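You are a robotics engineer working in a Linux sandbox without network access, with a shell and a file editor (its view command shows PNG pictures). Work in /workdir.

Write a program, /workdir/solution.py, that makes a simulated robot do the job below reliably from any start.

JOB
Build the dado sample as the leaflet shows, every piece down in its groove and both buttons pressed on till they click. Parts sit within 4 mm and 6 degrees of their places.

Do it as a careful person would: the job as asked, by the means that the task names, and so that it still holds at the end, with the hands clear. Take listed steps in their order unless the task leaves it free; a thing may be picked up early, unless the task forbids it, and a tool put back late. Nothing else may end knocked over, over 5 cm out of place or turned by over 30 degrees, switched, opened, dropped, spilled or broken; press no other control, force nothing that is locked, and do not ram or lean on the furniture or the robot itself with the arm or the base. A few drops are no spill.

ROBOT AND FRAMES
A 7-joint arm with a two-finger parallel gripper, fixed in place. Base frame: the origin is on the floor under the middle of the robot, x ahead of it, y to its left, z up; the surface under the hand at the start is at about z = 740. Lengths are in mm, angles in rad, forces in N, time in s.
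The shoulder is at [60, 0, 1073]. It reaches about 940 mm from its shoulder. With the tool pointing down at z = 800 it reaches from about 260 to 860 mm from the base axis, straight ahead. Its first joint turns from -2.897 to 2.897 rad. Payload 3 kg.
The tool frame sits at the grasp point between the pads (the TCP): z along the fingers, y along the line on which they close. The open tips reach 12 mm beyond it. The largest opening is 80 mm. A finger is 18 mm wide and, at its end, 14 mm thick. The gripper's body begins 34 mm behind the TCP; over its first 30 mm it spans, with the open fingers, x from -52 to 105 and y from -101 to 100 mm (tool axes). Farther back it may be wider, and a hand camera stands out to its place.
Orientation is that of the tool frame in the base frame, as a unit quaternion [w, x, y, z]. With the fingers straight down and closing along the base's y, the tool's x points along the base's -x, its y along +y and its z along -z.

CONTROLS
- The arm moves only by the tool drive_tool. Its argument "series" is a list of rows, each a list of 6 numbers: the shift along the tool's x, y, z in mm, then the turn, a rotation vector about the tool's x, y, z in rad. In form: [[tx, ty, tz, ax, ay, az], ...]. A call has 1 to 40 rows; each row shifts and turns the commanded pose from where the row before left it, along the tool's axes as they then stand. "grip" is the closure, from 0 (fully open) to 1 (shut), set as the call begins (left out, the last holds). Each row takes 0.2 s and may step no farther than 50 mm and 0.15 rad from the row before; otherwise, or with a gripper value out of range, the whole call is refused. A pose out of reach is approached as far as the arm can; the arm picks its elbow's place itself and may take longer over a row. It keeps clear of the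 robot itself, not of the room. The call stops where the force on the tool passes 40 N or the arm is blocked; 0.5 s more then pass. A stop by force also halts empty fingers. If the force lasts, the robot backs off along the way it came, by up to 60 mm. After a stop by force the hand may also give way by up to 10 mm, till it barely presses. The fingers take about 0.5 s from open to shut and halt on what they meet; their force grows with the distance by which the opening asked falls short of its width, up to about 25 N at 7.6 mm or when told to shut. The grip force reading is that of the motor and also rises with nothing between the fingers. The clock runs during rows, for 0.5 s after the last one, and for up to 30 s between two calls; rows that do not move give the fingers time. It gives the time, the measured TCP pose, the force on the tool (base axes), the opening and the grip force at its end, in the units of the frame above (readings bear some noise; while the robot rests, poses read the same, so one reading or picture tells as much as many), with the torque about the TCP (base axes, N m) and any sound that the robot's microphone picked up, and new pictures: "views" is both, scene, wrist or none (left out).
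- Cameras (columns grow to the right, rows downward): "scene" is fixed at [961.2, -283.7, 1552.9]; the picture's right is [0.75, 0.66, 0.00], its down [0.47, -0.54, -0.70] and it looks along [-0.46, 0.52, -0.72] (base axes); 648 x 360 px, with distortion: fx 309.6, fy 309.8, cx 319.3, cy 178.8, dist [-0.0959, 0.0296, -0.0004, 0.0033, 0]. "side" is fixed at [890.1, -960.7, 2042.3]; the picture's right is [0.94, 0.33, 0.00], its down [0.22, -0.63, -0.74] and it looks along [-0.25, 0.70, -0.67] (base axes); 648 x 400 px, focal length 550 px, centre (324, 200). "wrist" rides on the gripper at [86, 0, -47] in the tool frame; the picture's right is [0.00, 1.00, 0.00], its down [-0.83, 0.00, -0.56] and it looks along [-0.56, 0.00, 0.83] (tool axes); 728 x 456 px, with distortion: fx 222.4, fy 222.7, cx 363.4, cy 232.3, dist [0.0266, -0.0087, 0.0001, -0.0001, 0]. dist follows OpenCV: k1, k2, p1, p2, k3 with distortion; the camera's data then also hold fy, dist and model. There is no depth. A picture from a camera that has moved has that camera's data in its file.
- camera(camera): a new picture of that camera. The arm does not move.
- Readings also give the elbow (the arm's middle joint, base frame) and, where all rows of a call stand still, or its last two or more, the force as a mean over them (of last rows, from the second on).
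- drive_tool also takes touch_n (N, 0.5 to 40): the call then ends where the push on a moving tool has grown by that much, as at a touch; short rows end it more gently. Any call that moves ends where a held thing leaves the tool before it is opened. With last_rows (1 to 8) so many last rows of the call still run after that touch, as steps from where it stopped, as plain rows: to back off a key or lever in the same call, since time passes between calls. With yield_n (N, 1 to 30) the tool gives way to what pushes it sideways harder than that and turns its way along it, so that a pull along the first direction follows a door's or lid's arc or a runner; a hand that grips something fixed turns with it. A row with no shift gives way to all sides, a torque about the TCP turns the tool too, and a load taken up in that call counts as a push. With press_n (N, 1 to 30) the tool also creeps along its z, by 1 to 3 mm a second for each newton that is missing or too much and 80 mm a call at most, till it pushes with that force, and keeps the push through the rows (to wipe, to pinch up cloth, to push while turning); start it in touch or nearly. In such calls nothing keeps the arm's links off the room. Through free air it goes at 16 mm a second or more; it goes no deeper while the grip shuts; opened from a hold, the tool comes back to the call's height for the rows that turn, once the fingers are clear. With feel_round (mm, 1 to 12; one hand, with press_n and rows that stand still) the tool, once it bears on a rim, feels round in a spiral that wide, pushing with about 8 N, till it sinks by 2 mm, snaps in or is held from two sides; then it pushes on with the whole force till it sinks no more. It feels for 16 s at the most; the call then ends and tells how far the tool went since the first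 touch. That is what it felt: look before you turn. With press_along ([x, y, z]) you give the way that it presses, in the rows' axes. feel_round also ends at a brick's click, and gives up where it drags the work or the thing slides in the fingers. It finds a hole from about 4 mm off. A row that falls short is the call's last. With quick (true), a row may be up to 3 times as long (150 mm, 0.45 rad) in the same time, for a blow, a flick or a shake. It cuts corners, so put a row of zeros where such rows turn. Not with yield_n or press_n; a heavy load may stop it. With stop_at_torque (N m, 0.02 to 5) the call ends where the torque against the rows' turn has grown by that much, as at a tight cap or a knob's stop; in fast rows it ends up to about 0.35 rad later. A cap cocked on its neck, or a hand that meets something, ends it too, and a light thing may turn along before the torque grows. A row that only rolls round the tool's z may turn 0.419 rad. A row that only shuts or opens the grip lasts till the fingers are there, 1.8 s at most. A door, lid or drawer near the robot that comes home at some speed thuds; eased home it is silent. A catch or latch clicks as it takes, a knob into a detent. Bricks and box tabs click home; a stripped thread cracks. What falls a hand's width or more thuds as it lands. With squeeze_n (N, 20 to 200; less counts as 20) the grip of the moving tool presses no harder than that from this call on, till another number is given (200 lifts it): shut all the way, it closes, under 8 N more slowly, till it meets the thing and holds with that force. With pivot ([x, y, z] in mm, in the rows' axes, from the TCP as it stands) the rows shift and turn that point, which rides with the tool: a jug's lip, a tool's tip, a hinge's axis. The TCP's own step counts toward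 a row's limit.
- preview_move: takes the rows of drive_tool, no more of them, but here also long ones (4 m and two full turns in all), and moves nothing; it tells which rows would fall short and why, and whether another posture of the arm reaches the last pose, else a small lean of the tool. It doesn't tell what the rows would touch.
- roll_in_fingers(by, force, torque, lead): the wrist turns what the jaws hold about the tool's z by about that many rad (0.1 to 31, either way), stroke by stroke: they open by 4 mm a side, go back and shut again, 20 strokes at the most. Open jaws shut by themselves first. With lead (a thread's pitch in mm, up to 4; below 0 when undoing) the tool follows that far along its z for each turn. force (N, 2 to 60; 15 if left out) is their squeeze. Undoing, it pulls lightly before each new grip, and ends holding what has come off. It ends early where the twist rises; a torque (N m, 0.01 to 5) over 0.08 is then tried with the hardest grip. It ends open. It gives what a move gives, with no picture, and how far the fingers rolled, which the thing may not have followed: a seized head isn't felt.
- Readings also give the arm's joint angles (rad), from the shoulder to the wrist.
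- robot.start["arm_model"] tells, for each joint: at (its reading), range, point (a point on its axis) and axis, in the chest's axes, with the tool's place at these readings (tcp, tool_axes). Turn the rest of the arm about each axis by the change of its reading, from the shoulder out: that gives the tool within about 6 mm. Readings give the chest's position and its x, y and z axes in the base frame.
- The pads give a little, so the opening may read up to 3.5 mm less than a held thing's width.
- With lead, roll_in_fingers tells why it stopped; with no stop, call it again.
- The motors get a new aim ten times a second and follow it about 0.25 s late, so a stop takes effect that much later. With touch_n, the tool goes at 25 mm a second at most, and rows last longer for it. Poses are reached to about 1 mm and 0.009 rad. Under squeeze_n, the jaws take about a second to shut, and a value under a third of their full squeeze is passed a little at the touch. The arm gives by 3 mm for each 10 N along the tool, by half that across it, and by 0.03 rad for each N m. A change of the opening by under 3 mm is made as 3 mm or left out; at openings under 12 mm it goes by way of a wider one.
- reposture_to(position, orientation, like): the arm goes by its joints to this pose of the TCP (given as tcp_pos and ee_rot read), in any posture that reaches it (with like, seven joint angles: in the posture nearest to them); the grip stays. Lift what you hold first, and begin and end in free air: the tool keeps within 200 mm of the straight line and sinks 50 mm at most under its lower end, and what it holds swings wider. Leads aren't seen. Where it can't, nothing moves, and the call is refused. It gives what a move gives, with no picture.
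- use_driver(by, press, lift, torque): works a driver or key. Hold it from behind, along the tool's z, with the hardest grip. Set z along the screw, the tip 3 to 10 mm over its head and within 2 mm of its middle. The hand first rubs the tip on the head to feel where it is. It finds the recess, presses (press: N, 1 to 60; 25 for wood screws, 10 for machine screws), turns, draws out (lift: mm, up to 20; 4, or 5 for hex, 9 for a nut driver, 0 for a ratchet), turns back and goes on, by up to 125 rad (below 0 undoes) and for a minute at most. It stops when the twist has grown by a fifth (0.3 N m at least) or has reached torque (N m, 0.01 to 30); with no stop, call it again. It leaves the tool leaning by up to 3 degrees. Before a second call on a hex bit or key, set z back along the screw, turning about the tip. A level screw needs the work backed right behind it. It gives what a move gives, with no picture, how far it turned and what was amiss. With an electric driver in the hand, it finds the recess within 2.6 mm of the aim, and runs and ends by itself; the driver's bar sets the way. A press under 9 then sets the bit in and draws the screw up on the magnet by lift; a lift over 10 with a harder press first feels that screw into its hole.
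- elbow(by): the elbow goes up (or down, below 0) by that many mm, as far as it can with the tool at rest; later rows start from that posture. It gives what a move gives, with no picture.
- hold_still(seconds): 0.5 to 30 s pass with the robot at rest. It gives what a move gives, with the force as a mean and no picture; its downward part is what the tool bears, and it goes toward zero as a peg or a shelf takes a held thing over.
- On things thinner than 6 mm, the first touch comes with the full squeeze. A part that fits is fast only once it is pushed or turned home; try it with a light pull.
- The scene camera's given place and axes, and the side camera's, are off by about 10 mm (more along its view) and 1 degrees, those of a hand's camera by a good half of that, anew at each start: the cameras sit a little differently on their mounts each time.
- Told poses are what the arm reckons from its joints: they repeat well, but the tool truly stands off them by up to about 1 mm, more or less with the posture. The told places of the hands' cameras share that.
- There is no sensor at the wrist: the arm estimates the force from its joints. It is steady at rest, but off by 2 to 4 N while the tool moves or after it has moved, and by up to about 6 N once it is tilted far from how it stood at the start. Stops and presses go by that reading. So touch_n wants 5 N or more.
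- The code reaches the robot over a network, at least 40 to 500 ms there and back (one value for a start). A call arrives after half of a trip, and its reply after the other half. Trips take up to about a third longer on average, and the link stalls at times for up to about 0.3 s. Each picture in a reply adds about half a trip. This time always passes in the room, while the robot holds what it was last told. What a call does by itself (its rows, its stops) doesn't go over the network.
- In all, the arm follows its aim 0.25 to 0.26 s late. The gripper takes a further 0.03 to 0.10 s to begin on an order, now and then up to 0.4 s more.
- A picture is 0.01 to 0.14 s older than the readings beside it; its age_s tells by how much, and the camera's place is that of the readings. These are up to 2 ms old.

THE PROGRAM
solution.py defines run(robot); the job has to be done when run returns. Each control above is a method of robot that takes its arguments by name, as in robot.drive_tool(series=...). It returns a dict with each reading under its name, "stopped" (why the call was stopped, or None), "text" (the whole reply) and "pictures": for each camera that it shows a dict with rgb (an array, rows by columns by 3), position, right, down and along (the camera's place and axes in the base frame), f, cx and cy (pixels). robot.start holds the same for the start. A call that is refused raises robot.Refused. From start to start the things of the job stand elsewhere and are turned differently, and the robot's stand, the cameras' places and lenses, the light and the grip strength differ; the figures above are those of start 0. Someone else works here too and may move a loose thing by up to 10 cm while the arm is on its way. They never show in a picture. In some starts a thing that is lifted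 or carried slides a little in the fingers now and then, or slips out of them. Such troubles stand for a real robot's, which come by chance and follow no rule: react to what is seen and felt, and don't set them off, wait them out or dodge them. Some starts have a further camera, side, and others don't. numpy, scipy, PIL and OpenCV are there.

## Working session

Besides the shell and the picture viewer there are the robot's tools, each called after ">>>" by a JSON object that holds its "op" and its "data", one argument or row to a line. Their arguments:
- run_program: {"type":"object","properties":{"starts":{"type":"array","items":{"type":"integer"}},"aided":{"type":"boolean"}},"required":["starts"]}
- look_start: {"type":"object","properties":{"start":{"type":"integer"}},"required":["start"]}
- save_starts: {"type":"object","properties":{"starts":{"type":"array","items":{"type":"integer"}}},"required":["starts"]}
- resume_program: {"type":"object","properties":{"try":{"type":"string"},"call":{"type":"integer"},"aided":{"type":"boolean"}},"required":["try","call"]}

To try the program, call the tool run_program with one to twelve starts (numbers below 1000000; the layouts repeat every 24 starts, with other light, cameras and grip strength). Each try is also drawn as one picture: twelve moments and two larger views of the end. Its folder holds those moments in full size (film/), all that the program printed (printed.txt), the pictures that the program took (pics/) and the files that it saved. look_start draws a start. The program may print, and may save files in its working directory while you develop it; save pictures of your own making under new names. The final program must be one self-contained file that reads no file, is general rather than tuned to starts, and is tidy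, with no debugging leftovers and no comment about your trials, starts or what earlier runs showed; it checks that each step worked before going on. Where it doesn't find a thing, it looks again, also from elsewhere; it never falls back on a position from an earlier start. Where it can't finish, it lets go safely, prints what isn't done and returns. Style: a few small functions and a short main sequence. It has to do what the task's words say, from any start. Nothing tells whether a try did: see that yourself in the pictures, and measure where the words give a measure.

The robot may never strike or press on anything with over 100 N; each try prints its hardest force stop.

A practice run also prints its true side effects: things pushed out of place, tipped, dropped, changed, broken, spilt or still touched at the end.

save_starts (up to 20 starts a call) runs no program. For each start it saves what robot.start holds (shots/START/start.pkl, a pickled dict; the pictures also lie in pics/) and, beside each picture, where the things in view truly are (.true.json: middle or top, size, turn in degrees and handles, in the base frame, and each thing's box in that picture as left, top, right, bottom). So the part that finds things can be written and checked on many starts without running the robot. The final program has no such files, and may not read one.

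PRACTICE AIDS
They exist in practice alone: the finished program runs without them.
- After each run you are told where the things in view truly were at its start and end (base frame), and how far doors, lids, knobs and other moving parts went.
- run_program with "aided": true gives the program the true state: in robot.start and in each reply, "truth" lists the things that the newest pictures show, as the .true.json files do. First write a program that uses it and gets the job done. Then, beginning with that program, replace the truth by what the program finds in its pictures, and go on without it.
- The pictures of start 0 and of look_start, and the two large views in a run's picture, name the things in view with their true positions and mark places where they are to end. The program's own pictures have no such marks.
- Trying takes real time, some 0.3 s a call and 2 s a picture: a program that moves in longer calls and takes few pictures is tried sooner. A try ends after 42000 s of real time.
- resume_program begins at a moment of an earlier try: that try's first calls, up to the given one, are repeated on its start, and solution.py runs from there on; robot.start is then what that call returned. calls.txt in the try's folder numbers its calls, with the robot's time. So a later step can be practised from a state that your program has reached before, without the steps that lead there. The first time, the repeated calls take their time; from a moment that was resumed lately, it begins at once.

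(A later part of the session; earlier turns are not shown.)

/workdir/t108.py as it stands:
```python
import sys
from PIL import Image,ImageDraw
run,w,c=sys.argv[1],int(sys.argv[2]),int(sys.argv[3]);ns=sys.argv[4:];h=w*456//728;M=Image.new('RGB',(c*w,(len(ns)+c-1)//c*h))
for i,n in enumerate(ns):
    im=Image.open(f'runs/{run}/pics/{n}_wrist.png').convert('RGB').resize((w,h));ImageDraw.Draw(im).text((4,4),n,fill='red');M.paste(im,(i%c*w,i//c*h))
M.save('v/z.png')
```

```bash
cd /workdir; cat src/c_arm.py; cat mkres.py resume.py build.sh tmain.py devlog.py; tail -30 runs/050_start114/calls.txt; (python t108.py 050_start114 485 3 1252 1263 1293 1298 1310 1322)
```

```text
# ---------------------------------------------------------------- the arm

HEAD, WRIST_OFFSET = 207.0, 88.0  # the sixth joint lies this far behind and beside the TCP
ROBOT_FOOT = Boxes.of([(-150, 200, -150, 150, 0, 1250)])
PALM = Boxes.of([(-21, 21, -102, 102, -46, -34), (-26, 26, -104, 104, -62, -46), (-32, 32, -104, 104, -105, -62),
                 (-52, -30, -18, 18, -84, -41), (70, 108, -18, 18, -80, -38), (20, 90, -8, 8, -108, -58),
                 (-45, 45, -45, 45, -165, -100), (-33, 33, -100, 0, -145, -100)])
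OPEN_TIPS = Shape(hulls=[list(itertools.product((8.98, 9), (49.2 * side, 54.15 * side), (-5.7, 9.3))) for side in (-1, 1)],
                  pitch=2)


def finger_boxes(opening):
    rows = []
    for side in (-1, 1):
        for half, inner, outer, z0, z1 in ((9, 0, 14.5, -6, 12), (10, 1, 21, -13, -6), (10.5, 3, 27, -36, -13)):
            rows.append((-half, half, side * (opening / 2 + inner), side * (opening / 2 + outer), z0, z1))
    return Boxes.of(rows)


def tips_at(point, turn, opening):
    """The tool's pose, turned like this, that has the middle of the fingers' lowest face or edge at a point."""
    tips = finger_boxes(opening).at(turn).corners()
    return shifted(turn, point - tips[tips[:, 2] < tips[:, 2].min() + 0.1].mean(0))


@functools.lru_cache
def hand_boxes(opening):
    return Boxes.join([PALM, finger_boxes(opening)])


class Kinematics:
    """The arm's joints, from the model that the robot tells."""

    def __init__(self, start):
        model = start["arm_model"]
        chest = frame(start["chest position"], np.array(start["chest axes"]).T)
        self.at = np.array(model["at"])
        self.low, self.high = np.array(model["range"]).T
        self.points = apply(chest, model["point"])
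        self.axes = unit(np.array(model["axis"]) @ chest[:3, :3].T)
        self.tool = chest @ frame(model["tcp"], Rotation.from_matrix(np.array(model["tool_axes"]).T).as_matrix())

    def chain(self, q):
        """The tool's pose and each joint's point and axis."""
        T, points, axes = np.eye(4), [], []
        for p, a, angle in zip(self.points, self.axes, q - self.at):
            points.append(T[:3, :3] @ p + T[:3, 3])
            axes.append(T[:3, :3] @ a)
            step = frame(rot=a * angle)
            step[:3, 3] = p - step[:3, :3] @ p
            T = T @ step
        return T @ self.tool, np.array(points), np.array(axes)

    def margin(self, q):
        return min((q - self.low).min(), (self.high - q).min())

    def solve(self, goal, q, easing=0):
        """Joint angles near q that reach the goal, drawn off their limits for some rounds; None if there are none."""
        q = np.array(q, float)
        for k in range(easing + 20):
            T, points, axes = self.chain(q)
            miss = np.r_[(goal[:3, 3] - T[:3, 3]) / 300, cv2.Rodrigues(goal[:3, :3] @ T[:3, :3].T)[0][:, 0]]
            if np.abs(miss).max() < 2e-3 and k >= easing:
                return q
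            J = np.r_[np.cross(axes, T[:3, 3] - points).T / 300, axes.T]
            back = J.T @ inv(J @ J.T + 1e-3 * np.eye(6))
            ease = np.maximum(self.low + 0.35 - q, 0) - np.maximum(q - self.high + 0.35, 0)
            ease[2] -= 0.2 * q[2]
            step = back @ miss + (ease - back @ J @ ease) * (k < easing)
            q = np.clip(q + step / max(1, np.abs(step).max() / 0.5), self.low, self.high)
        return None

    def within_reach(self, tools):
        """Whether the stretched arm, 717 mm from shoulder to wrist, would get to these tool poses."""
        head = tools[..., :3, 3] - HEAD * tools[..., :3, 2] - self.points[1]
        along = (head * tools[..., :3, 2]).sum(-1)
        return np.hypot(np.sqrt((head ** 2).sum(-1) - along ** 2) - WRIST_OFFSET, along) < 717

    def posture(self, goal):
        """Joint angles, with the elbow up, for a tool pose; None if it is out of reach."""
        wrist = apply(goal, -HEAD * Z) - self.points[1]
        q = np.array([np.arctan2(wrist[1], wrist[0]), 0.3, 0, 1.9, 0, 0.8, 0])
        twist = (inv(self.chain(q)[0]) @ goal)[:3, :3]
        roll = np.arctan2(twist[1, 0] - twist[0, 1], twist[0, 0] + twist[1, 1])
        middle = (self.low[6] + self.high[6]) / 2
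        q[6] = np.clip((roll - middle + np.pi) % (2 * np.pi) - np.pi + middle, self.low[6], self.high[6])
        return self.solve(goal, q, 10) if self.within_reach(goal) else None

    def strain(self, q):
        """How awkward a posture is, with the elbow swung out or a joint near its end; infinite if it won't do."""
        return np.inf if q is None or self.margin(q) < 0.08 else abs(q[2]) + 8 * max(0, 0.25 - self.margin(q))

    def links(self, q):
        """Boxes round the wrist and the forearm."""
        T, points, axes = self.chain(q)
        head, forearm = apply(T, -HEAD * Z), unit(np.cross(axes[5], axes[4]))
        wrist_axes = np.c_[np.cross(axes[5], axes[6]), axes[5], axes[6]]
        return Boxes(np.array([head, points[5], points[5] - 130 * axes[4]]),
                     np.array([wrist_axes, wrist_axes, np.c_[forearm, axes[4], axes[5]]]),
                     np.array([(48, 65, 58), (52, 95, 55), (58, 170, 105)], float))
# mkres.py RUN N [stepindex] -> resume.py ; prints the call to resume from. Record N must be taken with an empty hand.
from rec import *
import base64
run,n=sys.argv[1],int(sys.argv[2]);r=dict(records(run)[n]);r.pop('picture')
d=glob.glob(f'/workdir/runs/{run}*')[0];s=int(d.split('start')[1].split('_')[0])
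st=pickle.load(open(f'/workdir/shots/{s}/start.pkl','rb'))
for k in list(st['pictures']):
    if k!='wrist': del st['pictures'][k]
st['pictures']['wrist'].pop('rgb');st.pop('truth',None)
if r['tag']=='after': a,T,_=r['parts'][r['part']];r['parts'][r['part']]=(a,T,True)
call=r.get('n') or [int(l.split()[0]) for l in open(d+'/calls.txt') if float(l.split()[1])<=r['t']+0.05][-1]
open('resume.py','w').write(f'''

import base64
def begin(robot):
    r, st = pickle.loads(base64.b64decode({base64.b64encode(pickle.dumps((r,st)))!r}))
    now, robot.start, robot.n = robot.start, st, {call}
    B = Builder.__new__(Builder); B.arm = Arm(robot); B.held = B.gripped = B.grasp = None
    B.arm.mount, B.arm.drift = r['mount'], r['drift']
    B.arm.reply = robot.hold_still(seconds=0.5)
    b = B.bench = Bench.__new__(Bench); b.kit, b.board_colour, b.base, b.parts = r['kit'], r['board'], r['base'], []; b.snags = []
    K = {{k.name: k for k in (LEAFLET, CHAIR_RAIL, SKIRTING, TOP_RAIL, SHOE, POST, PLINTH, BUTTON, BEADBOARD)}}
    for n, T, s in r['parts']:
        b.parts.append(Part(K[n], T)); b.parts[-1].seated = s
    return B
''')
print('resume_program try',os.path.basename(d),'call',call,'seated',sum(p[2] for p in r['parts']))


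import base64
def begin(robot):
    r, st = pickle.loads(base64.b64decode(b'gASV+RkAAAAAAAB9lCiMA3RhZ5SMBmxvY2F0ZZSMBHBhcnSUSwuMA2tpdJSMFm51bXB5Ll9jb3JlLm11bHRpYXJyYXmUjAxfcmVjb25zdHJ1Y3SUk5SMBW51bXB5lIwHbmRhcnJheZSTlEsAhZRDAWKUh5RSlChLAUsESwSGlGgIjAVkdHlwZZSTlIwCZjiUiYiHlFKUKEsDjAE8lE5OTkr/////Sv////9LAHSUYolDgLOe2yc7leY/ol4Cbvmr5j+4V71FYEZVv7alBbQWRoNAdkoq6Pmr5r/n87D+PJXmP23nDZ5LQTc/xqtz4e+DfUAZ2bD4ESJTP2yQrk/F8EU/dQmUGf7/7z9Shl/gw4CHQAAAAAAAAAAAAAAAAAAAAAAAAAAAAAAAAAAAAAAAAPA/lHSUYowEYmFzZZRoB2gKSwCFlGgMh5RSlChLAUsESwSGlGgUiUOAEOBLPKiN5j9QTmQ7grPmP4Kb2eC5SVW/sZVQSOlAg0DV+za2grPmv/EEmxOqjeY/4gu0P5RHNz8FepgOQol9QGmPFg7hIVM/z7DOcxQARj+mLPMY/v/vPyzzHuDBgIdAAAAAAAAAAAAAAAAAAAAAAAAAAAAAAAAAAAAAAAAA8D+UdJRijAVib2FyZJRoB2gKSwCFlGgMh5RSlChLAUsDhZRoEYwCZjSUiYiHlFKUKEsDaBVOTk5K/////0r/////SwB0lGKJQwzcVF1DOvo5Q2wtCkOUdJRijAVwYXJ0c5RdlCiMCWJlYWRib2FyZJRoB2gKSwCFlGgMh5RSlChLAUsESwSGlGgUiUOAEOBLPKiN5j9QTmQ7grPmP4Kb2eC5SVW/dltAA0EQgkDV+za2grPmv/EEmxOqjeY/4gu0P5RHNz8+DlcIS+5/QGmPFg7hIVM/z7DOcxQARj+mLPMY/v/vP1sa4LJAEIhAAAAAAAAAAAAAAAAAAAAAAAAAAAAAAAAAAAAAAAAA8D+UdJRiiIeUaC1oB2gKSwCFlGgMh5RSlChLAUsESwSGlGgUiUOAEOBLPKiN5j9QTmQ7grPmP4Kb2eC5SVW/lbAhGUZFgUDV+za2grPmv/EEmxOqjeY/4gu0P5RHNz/2dZMcdcOAQGmPFg7hIVM/z7DOcxQARj+mLPMY/v/vP/Vaa5rqD4hAAAAAAAAAAAAAAAAAAAAAAAAAAAAAAAAAAAAAAAAA8D+UdJRiiIeUaC1oB2gKSwCFlGgMh5RSlChLAUsESwSGlGgUiUOAEOBLPKiN5j9QTmQ7grPmP4Kb2eC5SVW/9wa7qyw8hUDV+za2grPmv/EEmxOqjeY/4gu0P5RHNz9plxdFzot5QGmPFg7hIVM/z7DOcxQARj+mLPMY/v/vP/EXsxSZEYhAAAAAAAAAAAAAAAAAAAAAAAAAAAAAAAAAAAAAAAAA8D+UdJRiiIeUaC1oB2gKSwCFlGgMh5RSlChLAUsESwSGlGgUiUOAEOBLPKiN5j9QTmQ7grPmP4Kb2eC5SVW/tQUDL0t6gEDV+za2grPmv/EEmxOqjeY/4gu0P5RHNz/aZPu0xI+BQGmPFg7hIVM/z7DOcxQARj+mLPMY/v/vP5Cb9oGUD4hAAAAAAAAAAAAAAAAAAAAAAAAAAAAAAAAAAAAAAAAA8D+UdJRiiIeUaC1oB2gKSwCFlGgMh5RSlChLAUsESwSGlGgUiUOAEOBLPKiN5j9QTmQ7grPmP4Kb2eC5SVW/GlycwTFxhEDV+za2grPmv/EEmxOqjeY/4gu0P5RHNz8gded1bSR7QGmPFg7hIVM/z7DOcxQARj+mLPMY/v/vP4xYPvxCEYhAAAAAAAAAAAAAAAAAAAAAAAAAAAAAAAAAAAAAAAAA8D+UdJRiiIeUaC1oB2gKSwCFlGgMh5RSlChLAUsESwSGlGgUiUOAEOBLPKiN5j9QTmQ7grPmP4Kb2eC5SVW/OLF91zamg0DV+za2grPmv/EEmxOqjeY/4gu0P5RHNz/VUremDL18QGmPFg7hIVM/z7DOcxQARj+mLPMY/v/vPyWZyePsEIhAAAAAAAAAAAAAAAAAAAAAAAAAAAAAAAAAAAAAAAAA8D+UdJRiiIeUaC1oB2gKSwCFlGgMh5RSlChLAUsESwSGlGgUiUOAEOBLPKiN5j9QTmQ7grPmP4Kb2eC5SVW/2LHZlScHhkDV+za2grPmv/EEmxOqjeY/4gu0P5RHNz+1uUcUL/N3QGmPFg7hIVM/z7DOcxQARj+mLPMY/v/vP1fXJy3vEYhAAAAAAAAAAAAAAAAAAAAAAAAAAAAAAAAAAAAAAAAA8D+UdJRiiIeUaC1oB2gK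SwCFlGgMh5RSlChLAUsESwSGlGgUiUOAEOBLPKiN5j9QTmQ7grPmP4Kb2eC5SVW/WQZf7TvbgkDV+za2grPmv/EEmxOqjeY/4gu0P5RHNz+KMIfXq1V+QGmPFg7hIVM/z7DOcxQARj+mLPMY/v/vP8LZVMuWEIhAAAAAAAAAAAAAAAAAAAAAAAAAAAAAAAAAAAAAAAAA8D+UdJRiiIeUjAdsZWFmbGV0lGgHaApLAIWUaAyHlFKUKEsBSwRLBIaUaBSJQ4BIC0yBadjlP+uzwlUfYtc/A5LbgiVA5L8BVwxT5Et+QBolyhgiYue/a79IqGrY1T+5Ta9vK+vivw0oKDiY/oZAAsEza+QxqT4C4lpDe7brPzcnu8T+/98/DHsfcr9Rh0AAAAAAAAAAAAAAAAAAAAAAAAAAAAAAAAAAAAAAAADwP5R0lGKJh5SMCmNoYWlyIHJhaWyUaAdoCksAhZRoDIeUUpQoSwFLBEsEhpRoFIlDgAzTv9femeY/PJ+f8lun5j/dKlaJQCXJPkceJ55OBnxArzug8lun5r/DCsDX3pnmPzfqHN//maY+cbxSxZcFc0DIGeboAIW7voejL2/CysW+8Vn/////7z/7MpyPEn6HQAAAAAAAAAAAAAAAAAAAAAAAAAAAAAAAAAAAAAAAAPA/lHSUYomHlIwOc2tpcnRpbmcgYm9hcmSUaAdoCksAhZRoDIeUUpQoSwFLBEsEhpRoFIlDgBDgSzyojeY/UE5kO4Kz5j+Cm9nguUlVv0/IcuCg44JA1fs2toKz5r/xBJsTqo3mP+ILtD+URzc/E2zXG2/QfEBpjxYO4SFTP8+wznMUAEY/pizzGP7/7z+J77lJqyCIQAAAAAAAAAAAAAAAAAAAAAAAAAAAAAAAAAAAAAAAAPA/lHSUYoiHlIwIdG9wIHJhaWyUaAdoCksAhZRoDIeUUpQoSwFLBEsEhpRoFIlDgKthX2HArua/m2QKaFtHs757ZlqSc5LmP2K1exos9XxAmXxaknOS5j9AMwDWJoXBvjIAX2HAruY/uaWMPiBMdkCXsxttOBqmPgqc/////+8/kswbD903wz5rbz5ad9+HQAAAAAAAAAAAAAAAAAAAAAAAAAAAAAAAAAAAAAAAAPA/lHSUYomHlIwNc2hvZSBtb3VsZGluZ5RoB2gKSwCFlGgMh5RSlChLAUsESwSGlGgUiUOAEOBLPKiN5j9QTmQ7grPmP4Kb2eC5SVW/fzHiqBiDgkDV+za2grPmv/EEmxOqjeY/4gu0P5RHNz9TGo88whB8QGmPFg7hIVM/z7DOcxQARj+mLPMY/v/vP3lkQ+eTSIhAAAAAAAAAAAAAAAAAAAAAAAAAAAAAAAAAAAAAAAAA8D+UdJRiiIeUjARwb3N0lGgHaApLAIWUaAyHlFKUKEsBSwRLBIaUaBSJQ4AQ4Es8qI3mP1BOZDuCs+Y/gpvZ4LlJVb9yS866fqJ/QNX7NraCs+a/8QSbE6qN5j/iC7Q/lEc3P0yt88L/OYJAaY8WDuEhUz/PsM5zFABGP6Ys8xj+/+8/z0asx0y/h0AAAAAAAAAAAAAAAAAAAAAAAAAAAAAAAAAAAAAAAADwP5R0lGKIh5RojmgHaApLAIWUaAyHlFKUKEsBSwRLBIaUaBSJQ4AQ4Es8qI3mP1BOZDuCs+Y/gpvZ4LlJVb/8Q8afaLCGQNX7NraCs+a/8QSbE6qN5j/iC7Q/lEc3PyXZ3d6bnnZAaY8WDuEhUz/PsM5zFABGP6Ys8xj+/+8/Pmz18DbCh0AAAAAAAAAAAAAAAAAAAAAAAAAAAAAAAAAAAAAAAADwP5R0lGKIh5SMDHBsaW50aCBibG9ja5RoB2gKSwCFlGgMh5RSlChLAUsESwSGlGgUiUOAEOBLPKiN5j9QTmQ7grPmP4Kb2eC5SVW/xt5+f8dvfkDV+za2grPmv/EEmxOqjeY/4gu0P5RHNz/I7sZBzKGBQGmPFg7hIVM/z7DOcxQARj+mLPMY/v/vP+uc1KEnH4hAAAAAAAAAAAAAAAAAAAAAAAAAAAAAAAAAAAAAAAAA8D+UdJRiiIeUaJ1oB2gKSwCFlGgMh5RSlChLAUsESwSGlGgUiUOAEOBLPKiN5j9QTmQ7grPmP4Kb2eC5SVW/po0eAg0XhkDV+za2grPmv/EEmxOqjeY/4gu0P5RHNz8sXITcNG51QGmPFg7hIVM/z7DOcxQARj+mLPMY/v/vP1TCHcsRIohAAAAAAAAAAAAAAAAAAAAAAAAAAAAAAAAAAAAAAAAA8D+UdJRiiIeUjAZidXR0b26UaAdoCksAhZRoDIeUUpQoSwFLBEsEhpRoFIlDgKZH/mwlyO+/jEGagtnXvT9il652PeqHPhZlycM4l2VAzUWagtnXvb8MSP5s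Jcjvv+xzjroEnHS+nUdySjd9g0Da6Q75+IyGPpjF2NBxC3q+Vf//////7z8V2QmNlHuHQAAAAAAAAAAAAAAAAAAAAAAAAAAAAAAAAAAAAAAAAPA/lHSUYomHlGisaAdoCksAhZRoDIeUUpQoSwFLBEsEhpRoFIlDgBqqKdMSgeq/0BAPv2Lu4b9QDBTDlChWPiJ/xpjdMIZAURAPv2Lu4T8IqSnTEoHqvz7Zauh+UpE+OK1Rbz37NkDYHdmucR6BvoBygeEfP44+1P7/////7z98UjCM+3+HQAAAAAAAAAAAAAAAAAAAAAAAAAAAAAAAAAAAAAAAAPA/lHSUYomHlGWMBW1vdW50lGgHaApLAIWUaAyHlFKUKEsBSwRLBIaUaBSJQ4DzvIBN1v/vPx0rjnyH/3A/nNEkpppycz+e9uWUZ/wRwBUu6hbP6XC/dMgnJtr/7z9lTe8zPuBxvyCBZXaQaAVACvKvYIGFc78jZqAdmMtxP1Efs2PU/+8/hqJFm5J6H8AAAAAAAAAAAAAAAAAAAAAAAAAAAAAAAAAAAAAAAADwP5R0lGKMBWRyaWZ0lGgHaApLAIWUaAyHlFKUKEsBSwRLBIaUaBSJQ4CuiVTr///vP5XWm0hEiQA/2oUDbVgRMj+YT05PWNqdP6+oUzilowC/cu1Md///7z86d8OaTlxHP35L6D1sa/m/sPnxjPcQMr9ATtBVYVxHv6MKK2P//+8/8VuCqkGk1T8AAAAAAAAAAAAAAAAAAAAAAAAAAAAAAAAAAAAAAADwP5R0lGKMBWdyYXNwlGgHaApLAIWUaAyHlFKUKEsBSwRLBIaUaBSJQ4DE05Put4DvPzN1BFyDneK+vK/Xhdt5xj+ggmi3YAYxwC/1ZM0O70C/kfnkOPf/77+f+4CfFlJnPwDEes6Sj+C/9ihEJdV5xj8xjdO0obNnvw862UyvgO+/eECIBd+MW0AAAAAAAAAAAAAAAAAAAAAAAAAAAAAAAAAAAAAAAADwP5R0lGKMBGhlbGSUTowBcZRdlChHP+Z++dsi0OVHP8euFHrhR65HP4Jul41P3ztHQAGfvnbItDlHv8qfvnbItDlHP+qHKwIMSbpHv/BBiTdLxqhljAF0lEdAlpoAAAAAAIwBbpRNRAN1fZQojAdzdG9wcGVklE6MBHRleHSUWGgBAAB0OiAwLjAKdGNwX3BvczogWzE4Mi4wLCA0NTIuMiwgMTA1OC41XQplZV9yb3Q6IFswLjAsIDAuMDAxLCAxLjAsIDAuMF0KZnRfZm9yY2U6IFswLjEsIDAuMSwgMC4wXQptb21lbnQ6IFstMC4wMSwgMC4wMSwgMC4wXQpncmlwcGVyX3dpZHRoOiA4MC4wCmdyaXBwZXJfZm9yY2U6IDAuMApqb2ludCBhbmdsZXM6IFsxLjI5NywgLTAuMjIyLCAwLjAxLCAyLjM1MSwgMC4wMDIsIDEuMDEyLCAxLjMwN10KZWxib3c6IFs2Mi4yLCAxMC43LCAxMzk5LjFdCmNoZXN0IHBvc2l0aW9uOiBbLTAuMywgMC4xLCAxMDczLjBdCmNoZXN0IGF4ZXM6IFtbMS4wLCAtMC4wMDAyLCAwLjBdLCBbMC4wMDAyLCAxLjAsIDAuMF0sIFswLjAsIDAuMCwgMS4wXV2UaNNHAAAAAAAAAACMB3RjcF9wb3OUXZQoR0BmwAAAAAAAR0B8QzMzMzMzR0CQigAAAAAAZYwGZWVfcm90lF2UKEcAAAAAAAAAAEc/UGJN0vGp/Ec/8AAAAAAAAEcAAAAAAAAAAGWMCGZ0X2ZvcmNllF2UKEc/uZmZmZmZmkc/uZmZmZmZmkcAAAAAAAAAAGWMBm1vbWVudJRdlChHv4R64UeuFHtHP4R64UeuFHtHAAAAAAAAAABljA1ncmlwcGVyX3dpZHRolEdAVAAAAAAAAIwNZ3JpcHBlcl9mb3JjZZRHAAAAAAAAAACMDGpvaW50IGFuZ2xlc5RdlChHP/TAgxJul41Hv8xqfvnbItFHP4R64UeuFHtHQALO2RaHKwJHP2BiTdLxqfxHP/AxJul41P5HP/TpeNT987ZljAVlbGJvd5RdlChHQE8ZmZmZmZpHQCVmZmZmZmZHQJXcZmZmZmZljA5jaGVzdCBwb3NpdGlvbpRdlChHv9MzMzMzMzNHP7mZmZmZmZpHQJDEAAAAAABljApjaGVzdCBheGVzlF2UKF2UKEc/8AAAAAAAAEe/Kjbi6xxDLUcAAAAAAAAAAGVdlChHPyo24uscQy1HP/AAAAAAAABHAAAAAAAAAABlXZQoRwAAAAAAAAAARwAAAAAAAAAARz/wAAAAAAAAZWWMCHBpY3R1cmVzlH2UjAV3cmlzdJR9lCiMCHBvc2l0aW9ulGgHaApL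AIWUaAyHlFKUKEsBSwOFlGgRjAJmOJSJiIeUUpQoSwNoFU5OTkr/////Sv////9LAHSUYolDGAAAAAAA4FdAMzMzMzNLfEAzMzMzM0mRQJR0lGKMBXJpZ2h0lGgHaApLAIWUaAyHlFKUKEsBSwOFlGj5iUMYLUMc6+I2Gj8AAAAAAADwP5LLf0i/fU2/lHSUYowEZG93bpRoB2gKSwCFlGgMh5RSlChLAUsDhZRo+YlDGB04Z0Rpb+o/LUMc6+I2Oj+30QDeAgniP5R0lGKMBWFsb25nlGgHaApLAIWUaAyHlFKUKEsBSwOFlGj5iUMYt9EA3gIJ4j8tQxzr4jZKvx04Z0Rpb+q/lHSUYowBZpRHQGvMzMzMzM2MAmN4lEdAdrZmZmZmZowCY3mUR0BtCZmZmZmajAJmeZRHQGvWZmZmZmaMBGRpc3SUaAdoCksAhZRoDIeUUpQoSwFLBYWUaPmJQyjMXUvIBz2bP6g1zTtO0YG/LUMc6+I2Gj8tQxzr4jYavwAAAAAAAAAAlHSUYowFbW9kZWyUjAZyYWRpYWyUjAVhZ2Vfc5RHP6si0OVgQYl1c4wJYXJtX21vZGVslH2UKIwCYXSUXZQoRz/0vL5hz/6wR7/MU+LWI42kRz+HOW0JF9a2R0ACz3ueBg/kRz9j/Q0GeMAFRz/wMOf/WDpURz/06Q/5ckdFZYwFcmFuZ2WUXZQoXZQoR8AG5hKDkELZR0AG5hKDkELZZV2UKEe/+6Vlf7aZhUc/+6Vlf7aZhWVdlChHwAbmEoOQQtlHQAbmEoOQQtllXZQoRz+6zu4PPLPlR0AIS4J/oaDPZV2UKEfABuYSg5BC2UdABuYSg5BC2WVdlChHv+JuQ6p5u65HQAj+PRzBAOdlXZQoR8ANLpJPIn0DR0AAnZK3/givZWWMBXBvaW50lF2UKF2UKEdATgAAAAAAAEcAAAAAAAAAAEcAAAAAAAAAAGVdlChHQE4AAAAAAABHAAAAAAAAAABHAAAAAAAAAABlXZQoR0BEmZmZmZmaR8BQszMzMzMzR0BzRMzMzMzNZV2UKEdATwzMzMzMzUdAJczMzMzMzUdAdGZmZmZmZmVdlChHQGPWZmZmZmZHQHb2ZmZmZmZHQGgTMzMzMzNlXZQoR0Bj1mZmZmZmR0B29mZmZmZmR0BoEzMzMzMzZV2UKEdAZrmZmZmZmkdAfETMzMzMzUdAVWZmZmZmZmVljARheGlzlF2UKF2UKEcAAAAAAAAAAEcAAAAAAAAAAEc/8AAAAAAAAGVdlChHv+7MzMzMzM1HP9Fc+qzZ6D5HAAAAAAAAAABlXZQoR7+ug+QlruYyR7/LC+De0ojORz/vOB19v0iAZV2UKEe/7uSOinHeakc/0K9PDYRNAUe/ZHrhR64Ue2VdlChHP8xxDLKV6eJHP+ot4A0bcXZHv+D52yLQ5WBlXZQoR7/u4hllK9PDRz/Qwvg3tKI0R786NuLrHEMtZV2UKEc/M6kqMFUyYUe/Ojbi6xxDLUe/8AAAAAAAAGVljAZzbGlkZXOUXZQoiYmJiYmJiWWMA3RjcJRdlChHQGa5mZmZmZpHQHxDMzMzMzNHwCzMzMzMzM1ljAl0b29sX2F4ZXOUXZQoXZQoR7/wAAAAAAAARz9SBbwBo24vR78zqSowVTJhZV2UKEc/UgW8AaNuL0c/8AAAAAAAAEe/Ojbi6xxDLWVdlChHPzOpKjBVMmFHvzo24uscQy1Hv/AAAAAAAABlZXV1hpQu'))
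    now, robot.start, robot.n = robot.start, st, 836
    B = Builder.__new__(Builder); B.arm = Arm(robot); B.held = B.gripped = B.grasp = None
    B.arm.mount, B.arm.drift = r['mount'], r['drift']
    B.arm.reply = robot.hold_still(seconds=0.5)
    b = B.bench = Bench.__new__(Bench); b.kit, b.board_colour, b.base, b.parts = r['kit'], r['board'], r['base'], []; b.snags = []
    K = {k.name: k for k in (LEAFLET, CHAIR_RAIL, SKIRTING, TOP_RAIL, SHOE, POST, PLINTH, BUTTON, BEADBOARD)}
    for n, T, s in r['parts']:
        b.parts.append(Part(K[n], T)); b.parts[-1].seated = s
    return B
LIMIT = 1
#!/bin/bash
# usage: build.sh main.py [more.py]  -> solution.py
cd /workdir; cat src/a_geom.py src/b_shapes.py src/b2_kit.py src/b3_parts.py src/c_arm.py src/e_vision.py src/f_find.py src/g_arm.py src/h_*.py src/i_*.py src/j_*.py src/k_main.py "$@" > solution.py; python -m py_compile solution.py


class Spy:
    def __init__(self, robot):
        self.robot, self.start, self.Refused, self.n = robot, robot.start, robot.Refused, 0

    def __getattr__(self, name):
        def call(**k):
            self.n += 1
            r = getattr(self.robot, name)(**k)
            if name != 'camera':
                rows = np.array(k.get('series', [[0] * 6]))
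                CALLS.append('%d %.1f %s %d %s %s q %s at %s F %s w %.1f %s' % (
                    self.n, r['t'], name[:5], len(rows), np.round(rows.sum(0)[:3], 1), {a: b for a, b in k.items() if a in ('touch_n', 'grip', 'press_n')},
                    ' '.join('%.2f' % a for a in r['joint angles']), r['tcp_pos'], r['ft_force'], r['gripper_width'], (r['stopped'] or '')[:70]))
                if r['stopped'] and 'touch_n' not in k and len(STOPS) < 4:
                    STOPS.append(self.n)
                    self.robot.camera(camera='scene')
                    self.n += 1
                r.pop('stops so far', 0)
                if {a for a in r if 'in row' not in a} - KEYS:
                    CALLS.append('   keys %s' % {a: r[a] for a in set(r) - KEYS if a not in ('pictures', 'text') and KEYS})
                    KEYS.update(set(r) - {'sound', 'sounds', 'heard'})
            return r
        return call


CALLS, STOPS, KEYS = [], [], set()


real_run = run


def run(robot):
    try:
        if 'begin' not in globals():
            return real_run(Spy(robot))
        builder = begin(Spy(robot))
        done = sum(p.seated for p in builder.bench.parts)
        for part in builder.bench.parts * (not done):
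            builder.fetch(part)
        for step in STEPS[done:done + globals().get('LIMIT', 99)]:
            builder.fit(*step)
        print('RESULT done')
    finally:
        SAVE()
        open('calls.log', 'w').write('\n'.join(CALLS))


import pickle, time
np.set_printoptions(suppress=True, precision=1, linewidth=250)
import builtins, io
RECORD, T0, TEXT = [], time.time(), io.StringIO()


def print(*a, **k):
    builtins.print(*a, file=TEXT)
    if 'file' not in k:
        builtins.print(*a)


def delta(A, B):
    e = inv(A) @ B
    return '[%.1f %.1f %.1f|%.0f %.0f %.0f]' % (*e[:3, 3], *rotvec(e) * 1000)


def where(b, kind, T):
    T = inv(b.bench.kit) @ T
    return '@(%.0f,%.0f,%.0f) tilt %.0f yaw %.0f' % (*apply(T, kind.shape.middle), np.degrees(np.arccos(np.clip(T[2, 2], -1, 1))), bearing_of(T[:3, 0]))


def plan_words(b, part, m):
    a, c, o = part.pose @ m.like @ m.hold.tool, m.place @ m.hold.tool, b.bench.boxes(part)
    la, lc = (np.degrees(np.arccos(np.clip(-T[2, 2], -1, 1))) * np.sign(T[2, 0] + 1e-3) for T in (a, c))
    return 'lean %.0f/%.0f gap %.1f/%.1f at %s w%.0f' % (la, lc, room_for(a, m.hold.width, o)[1], room_for(c, m.hold.width, o)[1], m.hold.tool[:3, 3].round(), m.hold.width) + (
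        '' if m.last else ' VIA') + ' ' + where(b, part.kind, m.place) + (' BLOCKED by ' + ','.join(p.kind.name[:4] for p in m.blockers) if m.blockers else '')


def snapshot(b):
    return dict(kit=b.bench.kit, base=b.bench.base, board=b.bench.board_colour, parts=[(p.kind.name, p.pose, p.seated) for p in b.bench.parts], mount=b.arm.mount,
                drift=b.arm.drift, grasp=b.grasp, held=b.bench.parts.index(b.held) if b.held else None, q=b.arm.reply['joint angles'], t=b.arm.reply["t"], n=getattr(b.arm.robot, "n", 0))


def LOG(b, tag, picture, part, *words):
    for p in [] if picture is None else picture if isinstance(picture, list) else [picture]:
        d = {k: v for k, v in p.__dict__.items() if k not in ('smooth', 'blockers', 'rgb')}
        d['blockers'] = (p.blockers.c, p.blockers.R, p.blockers.h)
        d['png'] = cv2.imencode('.png', p.rgb)[1].tobytes()
        RECORD.append(dict(tag=tag, picture=d, part=b.bench.parts.index(part) if part else None, **snapshot(b)))
    print('%4.0f %4.0f' % (time.time() - T0, b.arm.reply['t']), '#%d' % (len(RECORD) - 1) if picture is not None else '  ', tag, part.kind.name[:5] if part else '', *words, file=TEXT)


def SAVE():
    pickle.dump(RECORD, open('rec.pkl', 'wb'))
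    open('log.txt', 'w').write(TEXT.getvalue())
1253 1851.7 s drive_tool
1254 1854.0 s reposture_to
1255 1855.6 s reposture_to
1256 1857.3 s drive_tool
1257 1857.4 s camera
1258 1860.9 s drive_tool
1259 1862.1 s drive_tool
1260 1863.3 s drive_tool
1261 1864.5 s drive_tool
1262 1865.6 s drive_tool
1263 1866.8 s drive_tool
1264 1868.0 s drive_tool
1265 1869.2 s drive_tool
1266 1870.3 s drive_tool
1267 1871.5 s drive_tool
1268 1872.7 s drive_tool
1269 1873.9 s drive_tool
1270 1876.7 s drive_tool
1271 1877.7 s drive_tool
1272 1878.9 s drive_tool
1273 1880.4 s drive_tool
1274 1881.4 s drive_tool
1275 1882.9 s reposture_to
1276 1883.9 s drive_tool
1277 1885.4 s drive_tool
1278 1889.5 s drive_tool
1279 1890.5 s drive_tool
1280 1891.7 s drive_tool
1281 1893.1 s drive_tool
1282 1894.3 s drive_tool
```

```bash
cd /workdir; cat src/e_vision.py; sed -n 1,140p src/h_bench.py; cat runs/050_start114/pics/230_wrist.json; ls runs/04[34]*/rec.pkl | wc -l
```

```text
# ---------------------------------------------------------------- seeing

def camera_pose(data):
    return frame(data["position"], Rotation.from_matrix(np.c_[data["right"], data["down"], data["along"]]).as_matrix())


def sample(image, px):
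    """The image's values at these pixels."""
    flat = px.reshape(-1, 2).astype(np.float32)
    padded = np.resize(flat, (len(flat) // 1024 * 1024 + 1024, 2)).reshape(-1, 1024, 2)
    values = cv2.remap(image, padded, None, cv2.INTER_LINEAR, borderMode=cv2.BORDER_REPLICATE)
    return values.reshape(-1, *image.shape[2:])[:len(flat)].reshape(px.shape[:-1] + image.shape[2:])


class Picture:
    """A picture from the hand, the poses of its camera and of the tool, and the boxes of the hand that block its view."""

    def __init__(self, data, tool, opening):
        self.pose, self.tool = camera_pose(data), tool
        self.blockers = Boxes.join([finger_boxes(opening).grown(1.5), PALM.take([0])]).at(tool)
        self.focal = np.array([data["f"], data.get("fy", data["f"])])
        self.centre = np.array([data["cx"], data["cy"]], float)
        self.dist = np.array(data.get("dist", np.zeros(5)), float)
        self.rgb = np.ascontiguousarray(data["rgb"])
        self.size = np.array(self.rgb.shape[1::-1])
        self.smooth = cv2.GaussianBlur(self.rgb.astype(np.float32), (0, 0), 0.6)

    def move(self, motion):
        self.pose, self.tool, self.blockers = motion @ self.pose, motion @ self.tool, self.blockers.at(motion)

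    def project(self, points):
        """Pixels of points in the base frame, and which of them lie in the picture."""
        to_camera = inv(self.pose).astype(points.dtype)
        x, y, z = to_camera[:3, :3] @ points.reshape(-1, 3).T + to_camera[:3, 3:]
        x, y = x / np.maximum(z, 1), y / np.maximum(z, 1)
        r2 = np.minimum(x * x + y * y, 4)
        k1, k2, p1, p2, k3 = self.dist.tolist()
        stretch = 1 + r2 * (k1 + r2 * (k2 + r2 * k3)) + 2 * (p1 * y + p2 * x)
        (fx, fy), (cx, cy), (width, height) = self.focal.tolist(), self.centre.tolist(), self.size.tolist()
        u, v = (x * stretch + p2 * r2) * fx + cx, (y * stretch + p1 * r2) * fy + cy
        seen = (z > 1) & (r2 < 2.9) & (u > 4) & (v > 4) & (u < width - 5) & (v < height - 5)
        return np.stack([u, v], 1).reshape(*points.shape[:-1], 2), seen.reshape(points.shape[:-1])

    def rays(self, px):
        """The directions, in the base frame, in which these pixels look."""
        flat = cv2.undistortPoints(((px - self.centre) / self.focal).reshape(-1, 1, 2), np.eye(3), self.dist)
        return unit(np.c_[flat[:, 0], np.ones(len(flat))]).reshape(*px.shape[:-1], 3) @ self.pose[:3, :3].T

    def render(self, boxes):
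        """For each pixel the distance to the nearest of the boxes, and the number of the face hit: three to a box."""
        rays = self.rays(np.stack(np.meshgrid(*(np.arange(0.5, n, 2) for n in self.size)), -1))
        depth, number = np.full(rays.shape[:2], 1e4), np.full(rays.shape[:2], -1)
        corners, starts = boxes.corners().reshape(-1, 8, 3), boxes.local(self.pose[None, :3, 3])[0]
        ahead = ((corners - self.pose[:3, 3]) @ self.pose[:3, 2]).min(1) > 5
        for k, px in enumerate(self.project(corners)[0] / 2):
            (x0, y0), (x1, y1) = np.clip([px.min(0) - 4, px.max(0) + 5], 0, 1e4).astype(int)
            window = np.s_[y0:y1, x0:x1] if ahead[k] else np.s_[:, :]
            way = np.moveaxis(rays[window] @ boxes.R[k], 2, 0) + 1e-9
            middle, half = -starts[k][:, None, None] / way, boxes.h[k][:, None, None] / np.abs(way)
            enter = (middle - half).max(0)
            hit = (enter < (middle + half).min(0)) & (enter > 0) & (enter < depth[window])
            depth[window][hit], number[window][hit] = enter[hit], 3 * k + (middle - half).argmax(0)[hit]
        return (image.repeat(2, 0).repeat(2, 1)[:self.size[1], :self.size[0]] for image in (depth, number))

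    def edge_near(self, px, normal, reach):
        """The distance along the normal to the likeliest edge, and that edge's strength (0: none)."""
        steps = np.arange(-reach - 1, reach + 1.01, 0.5)
        side = normal[:, ::-1] * (1, -1)
        line = px[:, None] + steps[:, None] * normal[:, None]
        colour = sum(sample(self.smooth, line + k * side[:, None]) for k in (-1, 0, 1)) / 3
        slope = np.linalg.norm(colour[:, 2:] - colour[:, :-2], axis=2)
        before, peak, after = slope[:, :-2], slope[:, 1:-1], slope[:, 2:]
        strength = peak / (0.05 * colour.mean((1, 2))[:, None] + 3) * ((peak >= before) & (peak > after))
        k = (np.minimum(strength, 3) ** 0.7 * np.exp(-(steps[2:-2] / reach) ** 2)).argmax(1)
        before, peak, after, strength = (a[np.arange(len(k)), k] for a in (before, peak, after, strength))
        shift = 0.25 * (after - before) / np.maximum(2 * peak - before - after, 1e-6)
        return steps[2:-2][k] + np.clip(shift, -0.25, 0.25), strength


class Edges:
    """The edge points of some bodies (shape, pose) that a picture can show, in the base frame."""

    def __init__(self, picture, bodies, hiders=NOTHING, of_hand=False):
        self.picture, eye, rows = picture, picture.pose[:3, 3], []
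        for shape, pose in bodies:
            index = np.flatnonzero(picture.project(apply(pose, shape.points))[1])
            index = shape.facing(apply(inv(pose), eye), index)
            rows.append(np.c_[apply(pose, shape.points[index]), shape.ways[index] @ pose[:3, :3].T])
        rows = np.concatenate(rows)
        hiders = Boxes.join([hiders, NOTHING if of_hand else picture.blockers, *(shape.solid.at(pose) for shape, pose in bodies)])
        rows = rows[~hiders.hides(eye, rows[:, :3])]
        self.points, self.ways = rows[:, :3], rows[:, 3:]

    def measure(self, motion, reach):
        """With the bodies moved: offsets (px) to the picture's edges, their weights, the points and px per mm."""
        points = apply(motion, self.points)
        px = self.picture.project(points)[0]
        slopes = np.stack([self.picture.project(points + 0.1 * e)[0] - px for e in np.eye(3)], 2) / 0.1
        tangent = np.einsum("nij,nj->ni", slopes, self.ways @ motion[:3, :3].T)
        normal = unit(tangent[:, ::-1] * (1, -1) + 1e-9)
        offset, strength = self.picture.edge_near(px, normal, reach)
        weight = np.clip(strength - 0.6, 0, 1.5) / 1.5 / (1 + (offset / (0.3 * reach)) ** 2) ** 2
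        return offset, weight, points, np.einsum("ni,nij->nj", normal, slopes)


def rates(pivot, points, push):
    """How the offsets change with a shift along and a turn about the pivot's axes."""
    push = push @ pivot[:3, :3]
    return np.c_[push, np.cross(apply(inv(pivot), points), push)]


def nudge(step):
    return frame(step[:3], step[3:])


def improve(total, spread, J, offset, weight):
    """A least-squares step for unknowns that have moved by total so far and are known to within spread."""
    stiff = 1 / np.asarray(spread, float) ** 2
    return np.linalg.solve(J.T @ (J * weight[:, None]) + np.diag(stiff), J.T @ (weight * offset) - stiff * total)


def align(bodies, pictures, hiders, pivot, spread, reaches, start=(0,) * 6):
    """The motion that lays the bodies' edges on those in the pictures; spread is what it may be, about the pivot."""
    edges = [Edges(picture, bodies, hiders) for picture in pictures]
    total = np.array(start, float)
    motion = pivot @ nudge(total) @ inv(pivot)
    for reach in reaches:
        offset, weight, points, push = map(np.concatenate, zip(*(e.measure(motion, reach) for e in edges)))
        total += improve(total, spread, rates(motion @ pivot, points, push), offset, weight)
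        motion = pivot @ nudge(total) @ inv(pivot)
    return motion


def calibrate(pictures, kit):
    """From pictures with open fingers: the correction of the camera's seat, the kit's pose, and how well it then shows."""
    told, total = [picture.pose for picture in pictures], np.zeros(12)
    spread = (10, 10, 10, 0.02, 0.02, 0.02, 30, 30, 0.5, 0.001, 0.001, 0.05)
    for shapes, reaches, tip_reaches in (([BOARD], (30, 30, 24, 20, 16, 12, 10, 8, 6, 4), ()), ([FITTINGS, BASE], (4, 3, 3, 2), ()),
                                         ([FITTINGS, BASE], (4, 4, 3, 3, 2, 2, 1.5, 1.5), (16, 12, 8, 6, 4, 3, 2, 2))):
        pose = kit @ nudge(total[6:])
        edges = [Edges(picture, [(shape, pose) for shape in shapes]) for picture in pictures]
        tips = [Edges(picture, [(OPEN_TIPS, picture.tool)], of_hand=True) for picture in pictures]
        for reach, tip_reach in itertools.zip_longest(reaches, tip_reaches):
            now, rows = kit @ nudge(total[6:]), []
            for e in edges:
                offset, weight, points, push = e.measure(now @ inv(pose), reach)
                rows.append((np.c_[-rates(e.picture.pose, points, push), rates(now, points, push)], offset, weight))
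            shown = np.concatenate([row[2] for row in rows]).mean()
            for e in tips if tip_reach else ():
                offset, weight, points, push = e.measure(np.eye(4), tip_reach)
                rows.append((np.c_[-rates(e.picture.pose, points, push), np.zeros((len(points), 6))], offset, 4 * weight))
            total += improve(total, spread, *map(np.concatenate, zip(*rows)))
            for picture, T in zip(pictures, told):
                picture.pose = T @ nudge(total[:6])
    for picture, T in zip(pictures, told):
        picture.pose = T
    return nudge(total[:6]), kit @ nudge(total[6:]), shown


def register(picture, fixed, loose, hiders, slack, reaches):
    """How well all shows, the motion that lays all bodies on the picture's edges, and that of the loose ones on top of it."""
    groups, total = [Edges(picture, bodies, hiders) for bodies in (fixed, loose)], np.zeros(12)
    spread, pivots = [0.5] * 3 + [0.0015] * 3 + [slack, slack, 1e-3, 1e-5, 1e-5, slack / 200], (picture.tool, loose[0][1])
    common = own = np.eye(4)
    for reach in reaches:
        rows = []
        for edges, motion, is_loose in zip(groups, (common, common @ own), (0, 1)):
            offset, weight, points, push = edges.measure(motion, reach)
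            rows.append((np.c_[rates(pivots[0], points, push), is_loose * rates(pivots[1], points, push)], offset, weight))
        total += improve(total, spread, *map(np.concatenate, zip(*rows)))
        common, own = (pivot @ nudge(part) @ inv(pivot) for pivot, part in zip(pivots, total.reshape(2, 6)))
    return weight.sum() / (len(weight) + 100), common, own


def support(bodies, pictures, hiders=NOTHING, reach=2.5):
    """For each edge point of the bodies that a picture can show, how well it does show (0 to 1)."""
    return np.concatenate([Edges(p, bodies, hiders).measure(np.eye(4), reach)[1] for p in pictures])


# ---------------------------------------------------------------- what is on the table

LIKELY, SURE = 1.5, 2.2


def lattice(span, pitch):
    """A level grid of points over (x0, x1, y0, y1)."""
    x, y = np.meshgrid(np.arange(span[0], span[1], pitch), np.arange(span[2], span[3], pitch))
    return np.stack([x, y, 0.0 * x], -1)


class Part:
    """A part and its pose, the pictures that show it there, how often it was found there, and tool poses that missed it."""

    def __init__(self, kind, pose=None):
        self.kind, self.pose, self.seated, self.pictures, self.checked, self.misses = kind, pose, False, [], 0, []

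    @property
    def body(self):
        return self.kind.shape, self.pose

    @property
    def middle(self):
        return apply(self.pose, self.kind.shape.middle)

    @property
    def boxes(self):
        return self.kind.shape.bulk.at(self.pose).grown(6 * (self.kind is LEAFLET))


def board_colour(kit, pictures):
    """The colour of the board's brighter half. Its share of green is taken from those pixels that aren't clipped."""
    board = apply(kit, lattice(BOARD_SPAN, 20).reshape(-1, 3))
    colours = np.concatenate([sample(p.smooth, px[seen]) for p in pictures for px, seen in [p.project(board)]])
    bright, unclipped = (c[c.sum(1) > np.median(c.sum(1))] for c in (colours, colours[colours.max(1) < 245]))
    r, _, b = np.median(bright, 0)
    return np.array([r, np.median(unclipped[:, 1] * np.cbrt((r / unclipped[:, 0]) ** 2 * b / unclipped[:, 2])) - 2, b])


class Bench:
    """The kit, the leaflet and the parts, as far as they have been found, and snags: room where something was in the way."""

    def __init__(self, kit, pictures):
        self.kit, self.base, self.parts, self.snags = kit, kit, [], []
        self.board_colour = board_colour(kit, pictures)

    def loose(self, *but):
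        return [p for p in self.parts if p.pose is not None and p.kind is not LEAFLET and not p.seated and p not in but]

    def solids(self, *but):
        """Colours and boxes of all that is known."""
        fixed = [("blue", Boxes.of([TABLE_SPAN])), ("board", BOARD.solid), ("wood", FITTINGS.bulk.take(FITTINGS.bulk.c[:, 2] > 0))]
        return [(colour, boxes.at(self.kit)) for colour, boxes in fixed] + [("wood", BASE.solid.at(self.base))] + [
            (p.kind.colour, p.boxes) for p in self.parts if p not in but and p.pose is not None]

    def boxes(self, *but):
        return Boxes.join(boxes for _, boxes in self.solids(*but))

    def register(self, picture, near_base, held):
        """The correction to a picture's place that the kit's edges in it call for.

        The base lies loose: near it, its own edges count most, and it is followed in pictures with nothing held before it.
        """
        seated = [part for part in self.parts if part.seated]
        hiders = Boxes.join([self.boxes(), held.boxes.grown(3) if held else NOTHING])
        view = picture, [(FITTINGS, self.kit)], [(BASE, self.base), *(part.body for part in seated)], hiders
        slack = (1 if held else 2) if near_base else 1e-3
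        near = register(*view, 1e-3, (4, 3, 2, 1.5))
        wide = max((register(*view, slack, (*first, 4, 3, 2, 1.5, 1.5)) for first in ((8, 6), (12, 12, 8, 8, 6, 6, 4))), key=lambda fit: fit[0])
        _, common, own = wide if wide[0] > max(0.15, near[0] - 0.02) else near
        self.merit, self.own = _, inv(self.base) @ own @ self.base  # DEV
        if held:
            return inv(common @ own)
        self.base = own @ self.base
        for part in seated:
            part.pose = own @ part.pose
        return inv(common)

    def spots(self, kind):
        """Points over which such a thing may be: the leaflet stands behind the board, and no part under it."""
        spots = lattice((*TABLE_SPAN[:2], 130, 400) if kind is LEAFLET else (*TABLE_SPAN[:3], 280), 6)
        spots = apply(self.kit, spots.reshape(-1, 3))
        for part in self.parts:
            if part.kind is LEAFLET and kind is not LEAFLET and part.pose is not None:
                x, y, _ = apply(inv(part.pose @ frame(rot=LEAFLET.faces[0].T)), spots).T
                spots = spots[(np.abs(x) > 270) | (y < 0)]
        return spots


def ground(boxes, points):
    """The height of what lies under each point."""
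    start, way = boxes.local(points * (1, 1, 0) + 2000 * Z), 1e-9 - boxes.R[:, 2]
    enter, leave = (-start / way - boxes.h / np.abs(way)).max(2), (-start / way + boxes.h / np.abs(way)).min(2)
    return np.where(enter < leave, 2000 - enter, TABLE_Z).max(1)


def ramp(value, zero, one):
    return np.clip((value - zero) / (one - zero), 0, 1)


def colour_classes(picture, board):
    """How much each pixel looks like each colour, judged against the board's so that the light drops out."""
    r, g, b = np.moveaxis(np.log((picture.smooth + 8) / (board + 8)).astype(np.float32), 2, 0)
    cool, light = b - r, (r + g + b) / 3
    green = (g - r - cool / 3) * ramp(picture.smooth[..., 0], 252, 240)  # says nothing where the red is clipped
    blue = ramp(cool - np.maximum(light, 0), 0.38, 0.48) * ramp(green, 0.2, 0.14)
    pale = ramp(np.abs(green), 0.09, 0.05) * (1 - blue) * ramp(light, -1.4, -1.0)
    return {"blue": blue, "paper": pale, "cream": pale, "white": pale * ramp(cool, 0.1, 0.25) * ramp(light, -0.6, -0.3),
            "green": np.maximum(ramp(green, 0.04, 0.1) * ramp(light, 0.1, -0.2) * (1 - blue),
                                ramp(green, -0.03, 0.04) * ramp(light, -0.8, -1.1)),
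            "red": ramp(green, -0.04, -0.09) * ramp(light, -0.2, -0.5)}


def edge_field(picture, mask):
    """Edge strength with the doubled angle of the edge's normal within a mask, spread over a few pixels."""
    dx, dy = (cv2.Sobel(picture.smooth, cv2.CV_32F, *order) / 8 for order in ((1, 0), (0, 1)))
    field = np.dstack([(dx * dx - dy * dy).sum(2), (2 * dx * dy).sum(2)])
    faint = (0.05 * picture.smooth.mean(2) + 3) ** 2
    return cv2.GaussianBlur(field * (mask / (np.linalg.norm(field, axis=2) + faint))[..., None], (0, 0), 1.5)


def straight_edges(picture, mask):
    """The eye and the rays through both ends of each straight edge that lies mostly within the mask."""
    lines = cv2.createLineSegmentDetector().detect(cv2.cvtColor(picture.rgb, cv2.COLOR_RGB2GRAY))[0]
    ends = np.zeros((1, 2, 2)) if lines is None else lines.reshape(-1, 2, 2).astype(float)
    along = np.einsum("kj,nji->nki", np.linspace((0.9, 0.1), (0.1, 0.9), 7), ends)
    rows = np.concatenate([np.tile(picture.pose[:3, 3], (len(ends), 1, 1)), picture.rays(ends)], 1)
    return rows[sample(mask.astype(np.float32), along).mean(1) > 0.6]


class Clues:
    """What some pictures say for and against a part standing somewhere, beside all that is known."""

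    def __init__(self, bench, part, pictures, *ignored):
        self.kind, self.shape, self.pictures, self.views, self.lines = part.kind, part.kind.shape, pictures, [], []
        solids, colour = bench.solids(part, *ignored), part.kind.colour
        for picture in pictures:
            depth, number = picture.render(Boxes.join([boxes for _, boxes in solids] + [picture.blockers]))
{"position": [494.0, 350.2, 927.5], "right": [-0.705, 0.7092, -0.0072], "down": [0.4538, 0.4588, 0.7639], "along": [0.5451, 0.5353, -0.6452], "f": 222.4, "cx": 363.4, "cy": 232.3, "fy": 222.7, "dist": [0.0266, -0.0087, 0.0001, -0.0001, 0], "model": "radial", "age_s": 0.04}24
```

>>> {"op": "save_starts", "data": {
  "starts": [114]
}}

```text
shots/114: start.pkl, pics/000_scene.true.json, pics/000_wrist.true.json, pics/000_side.true.json
```

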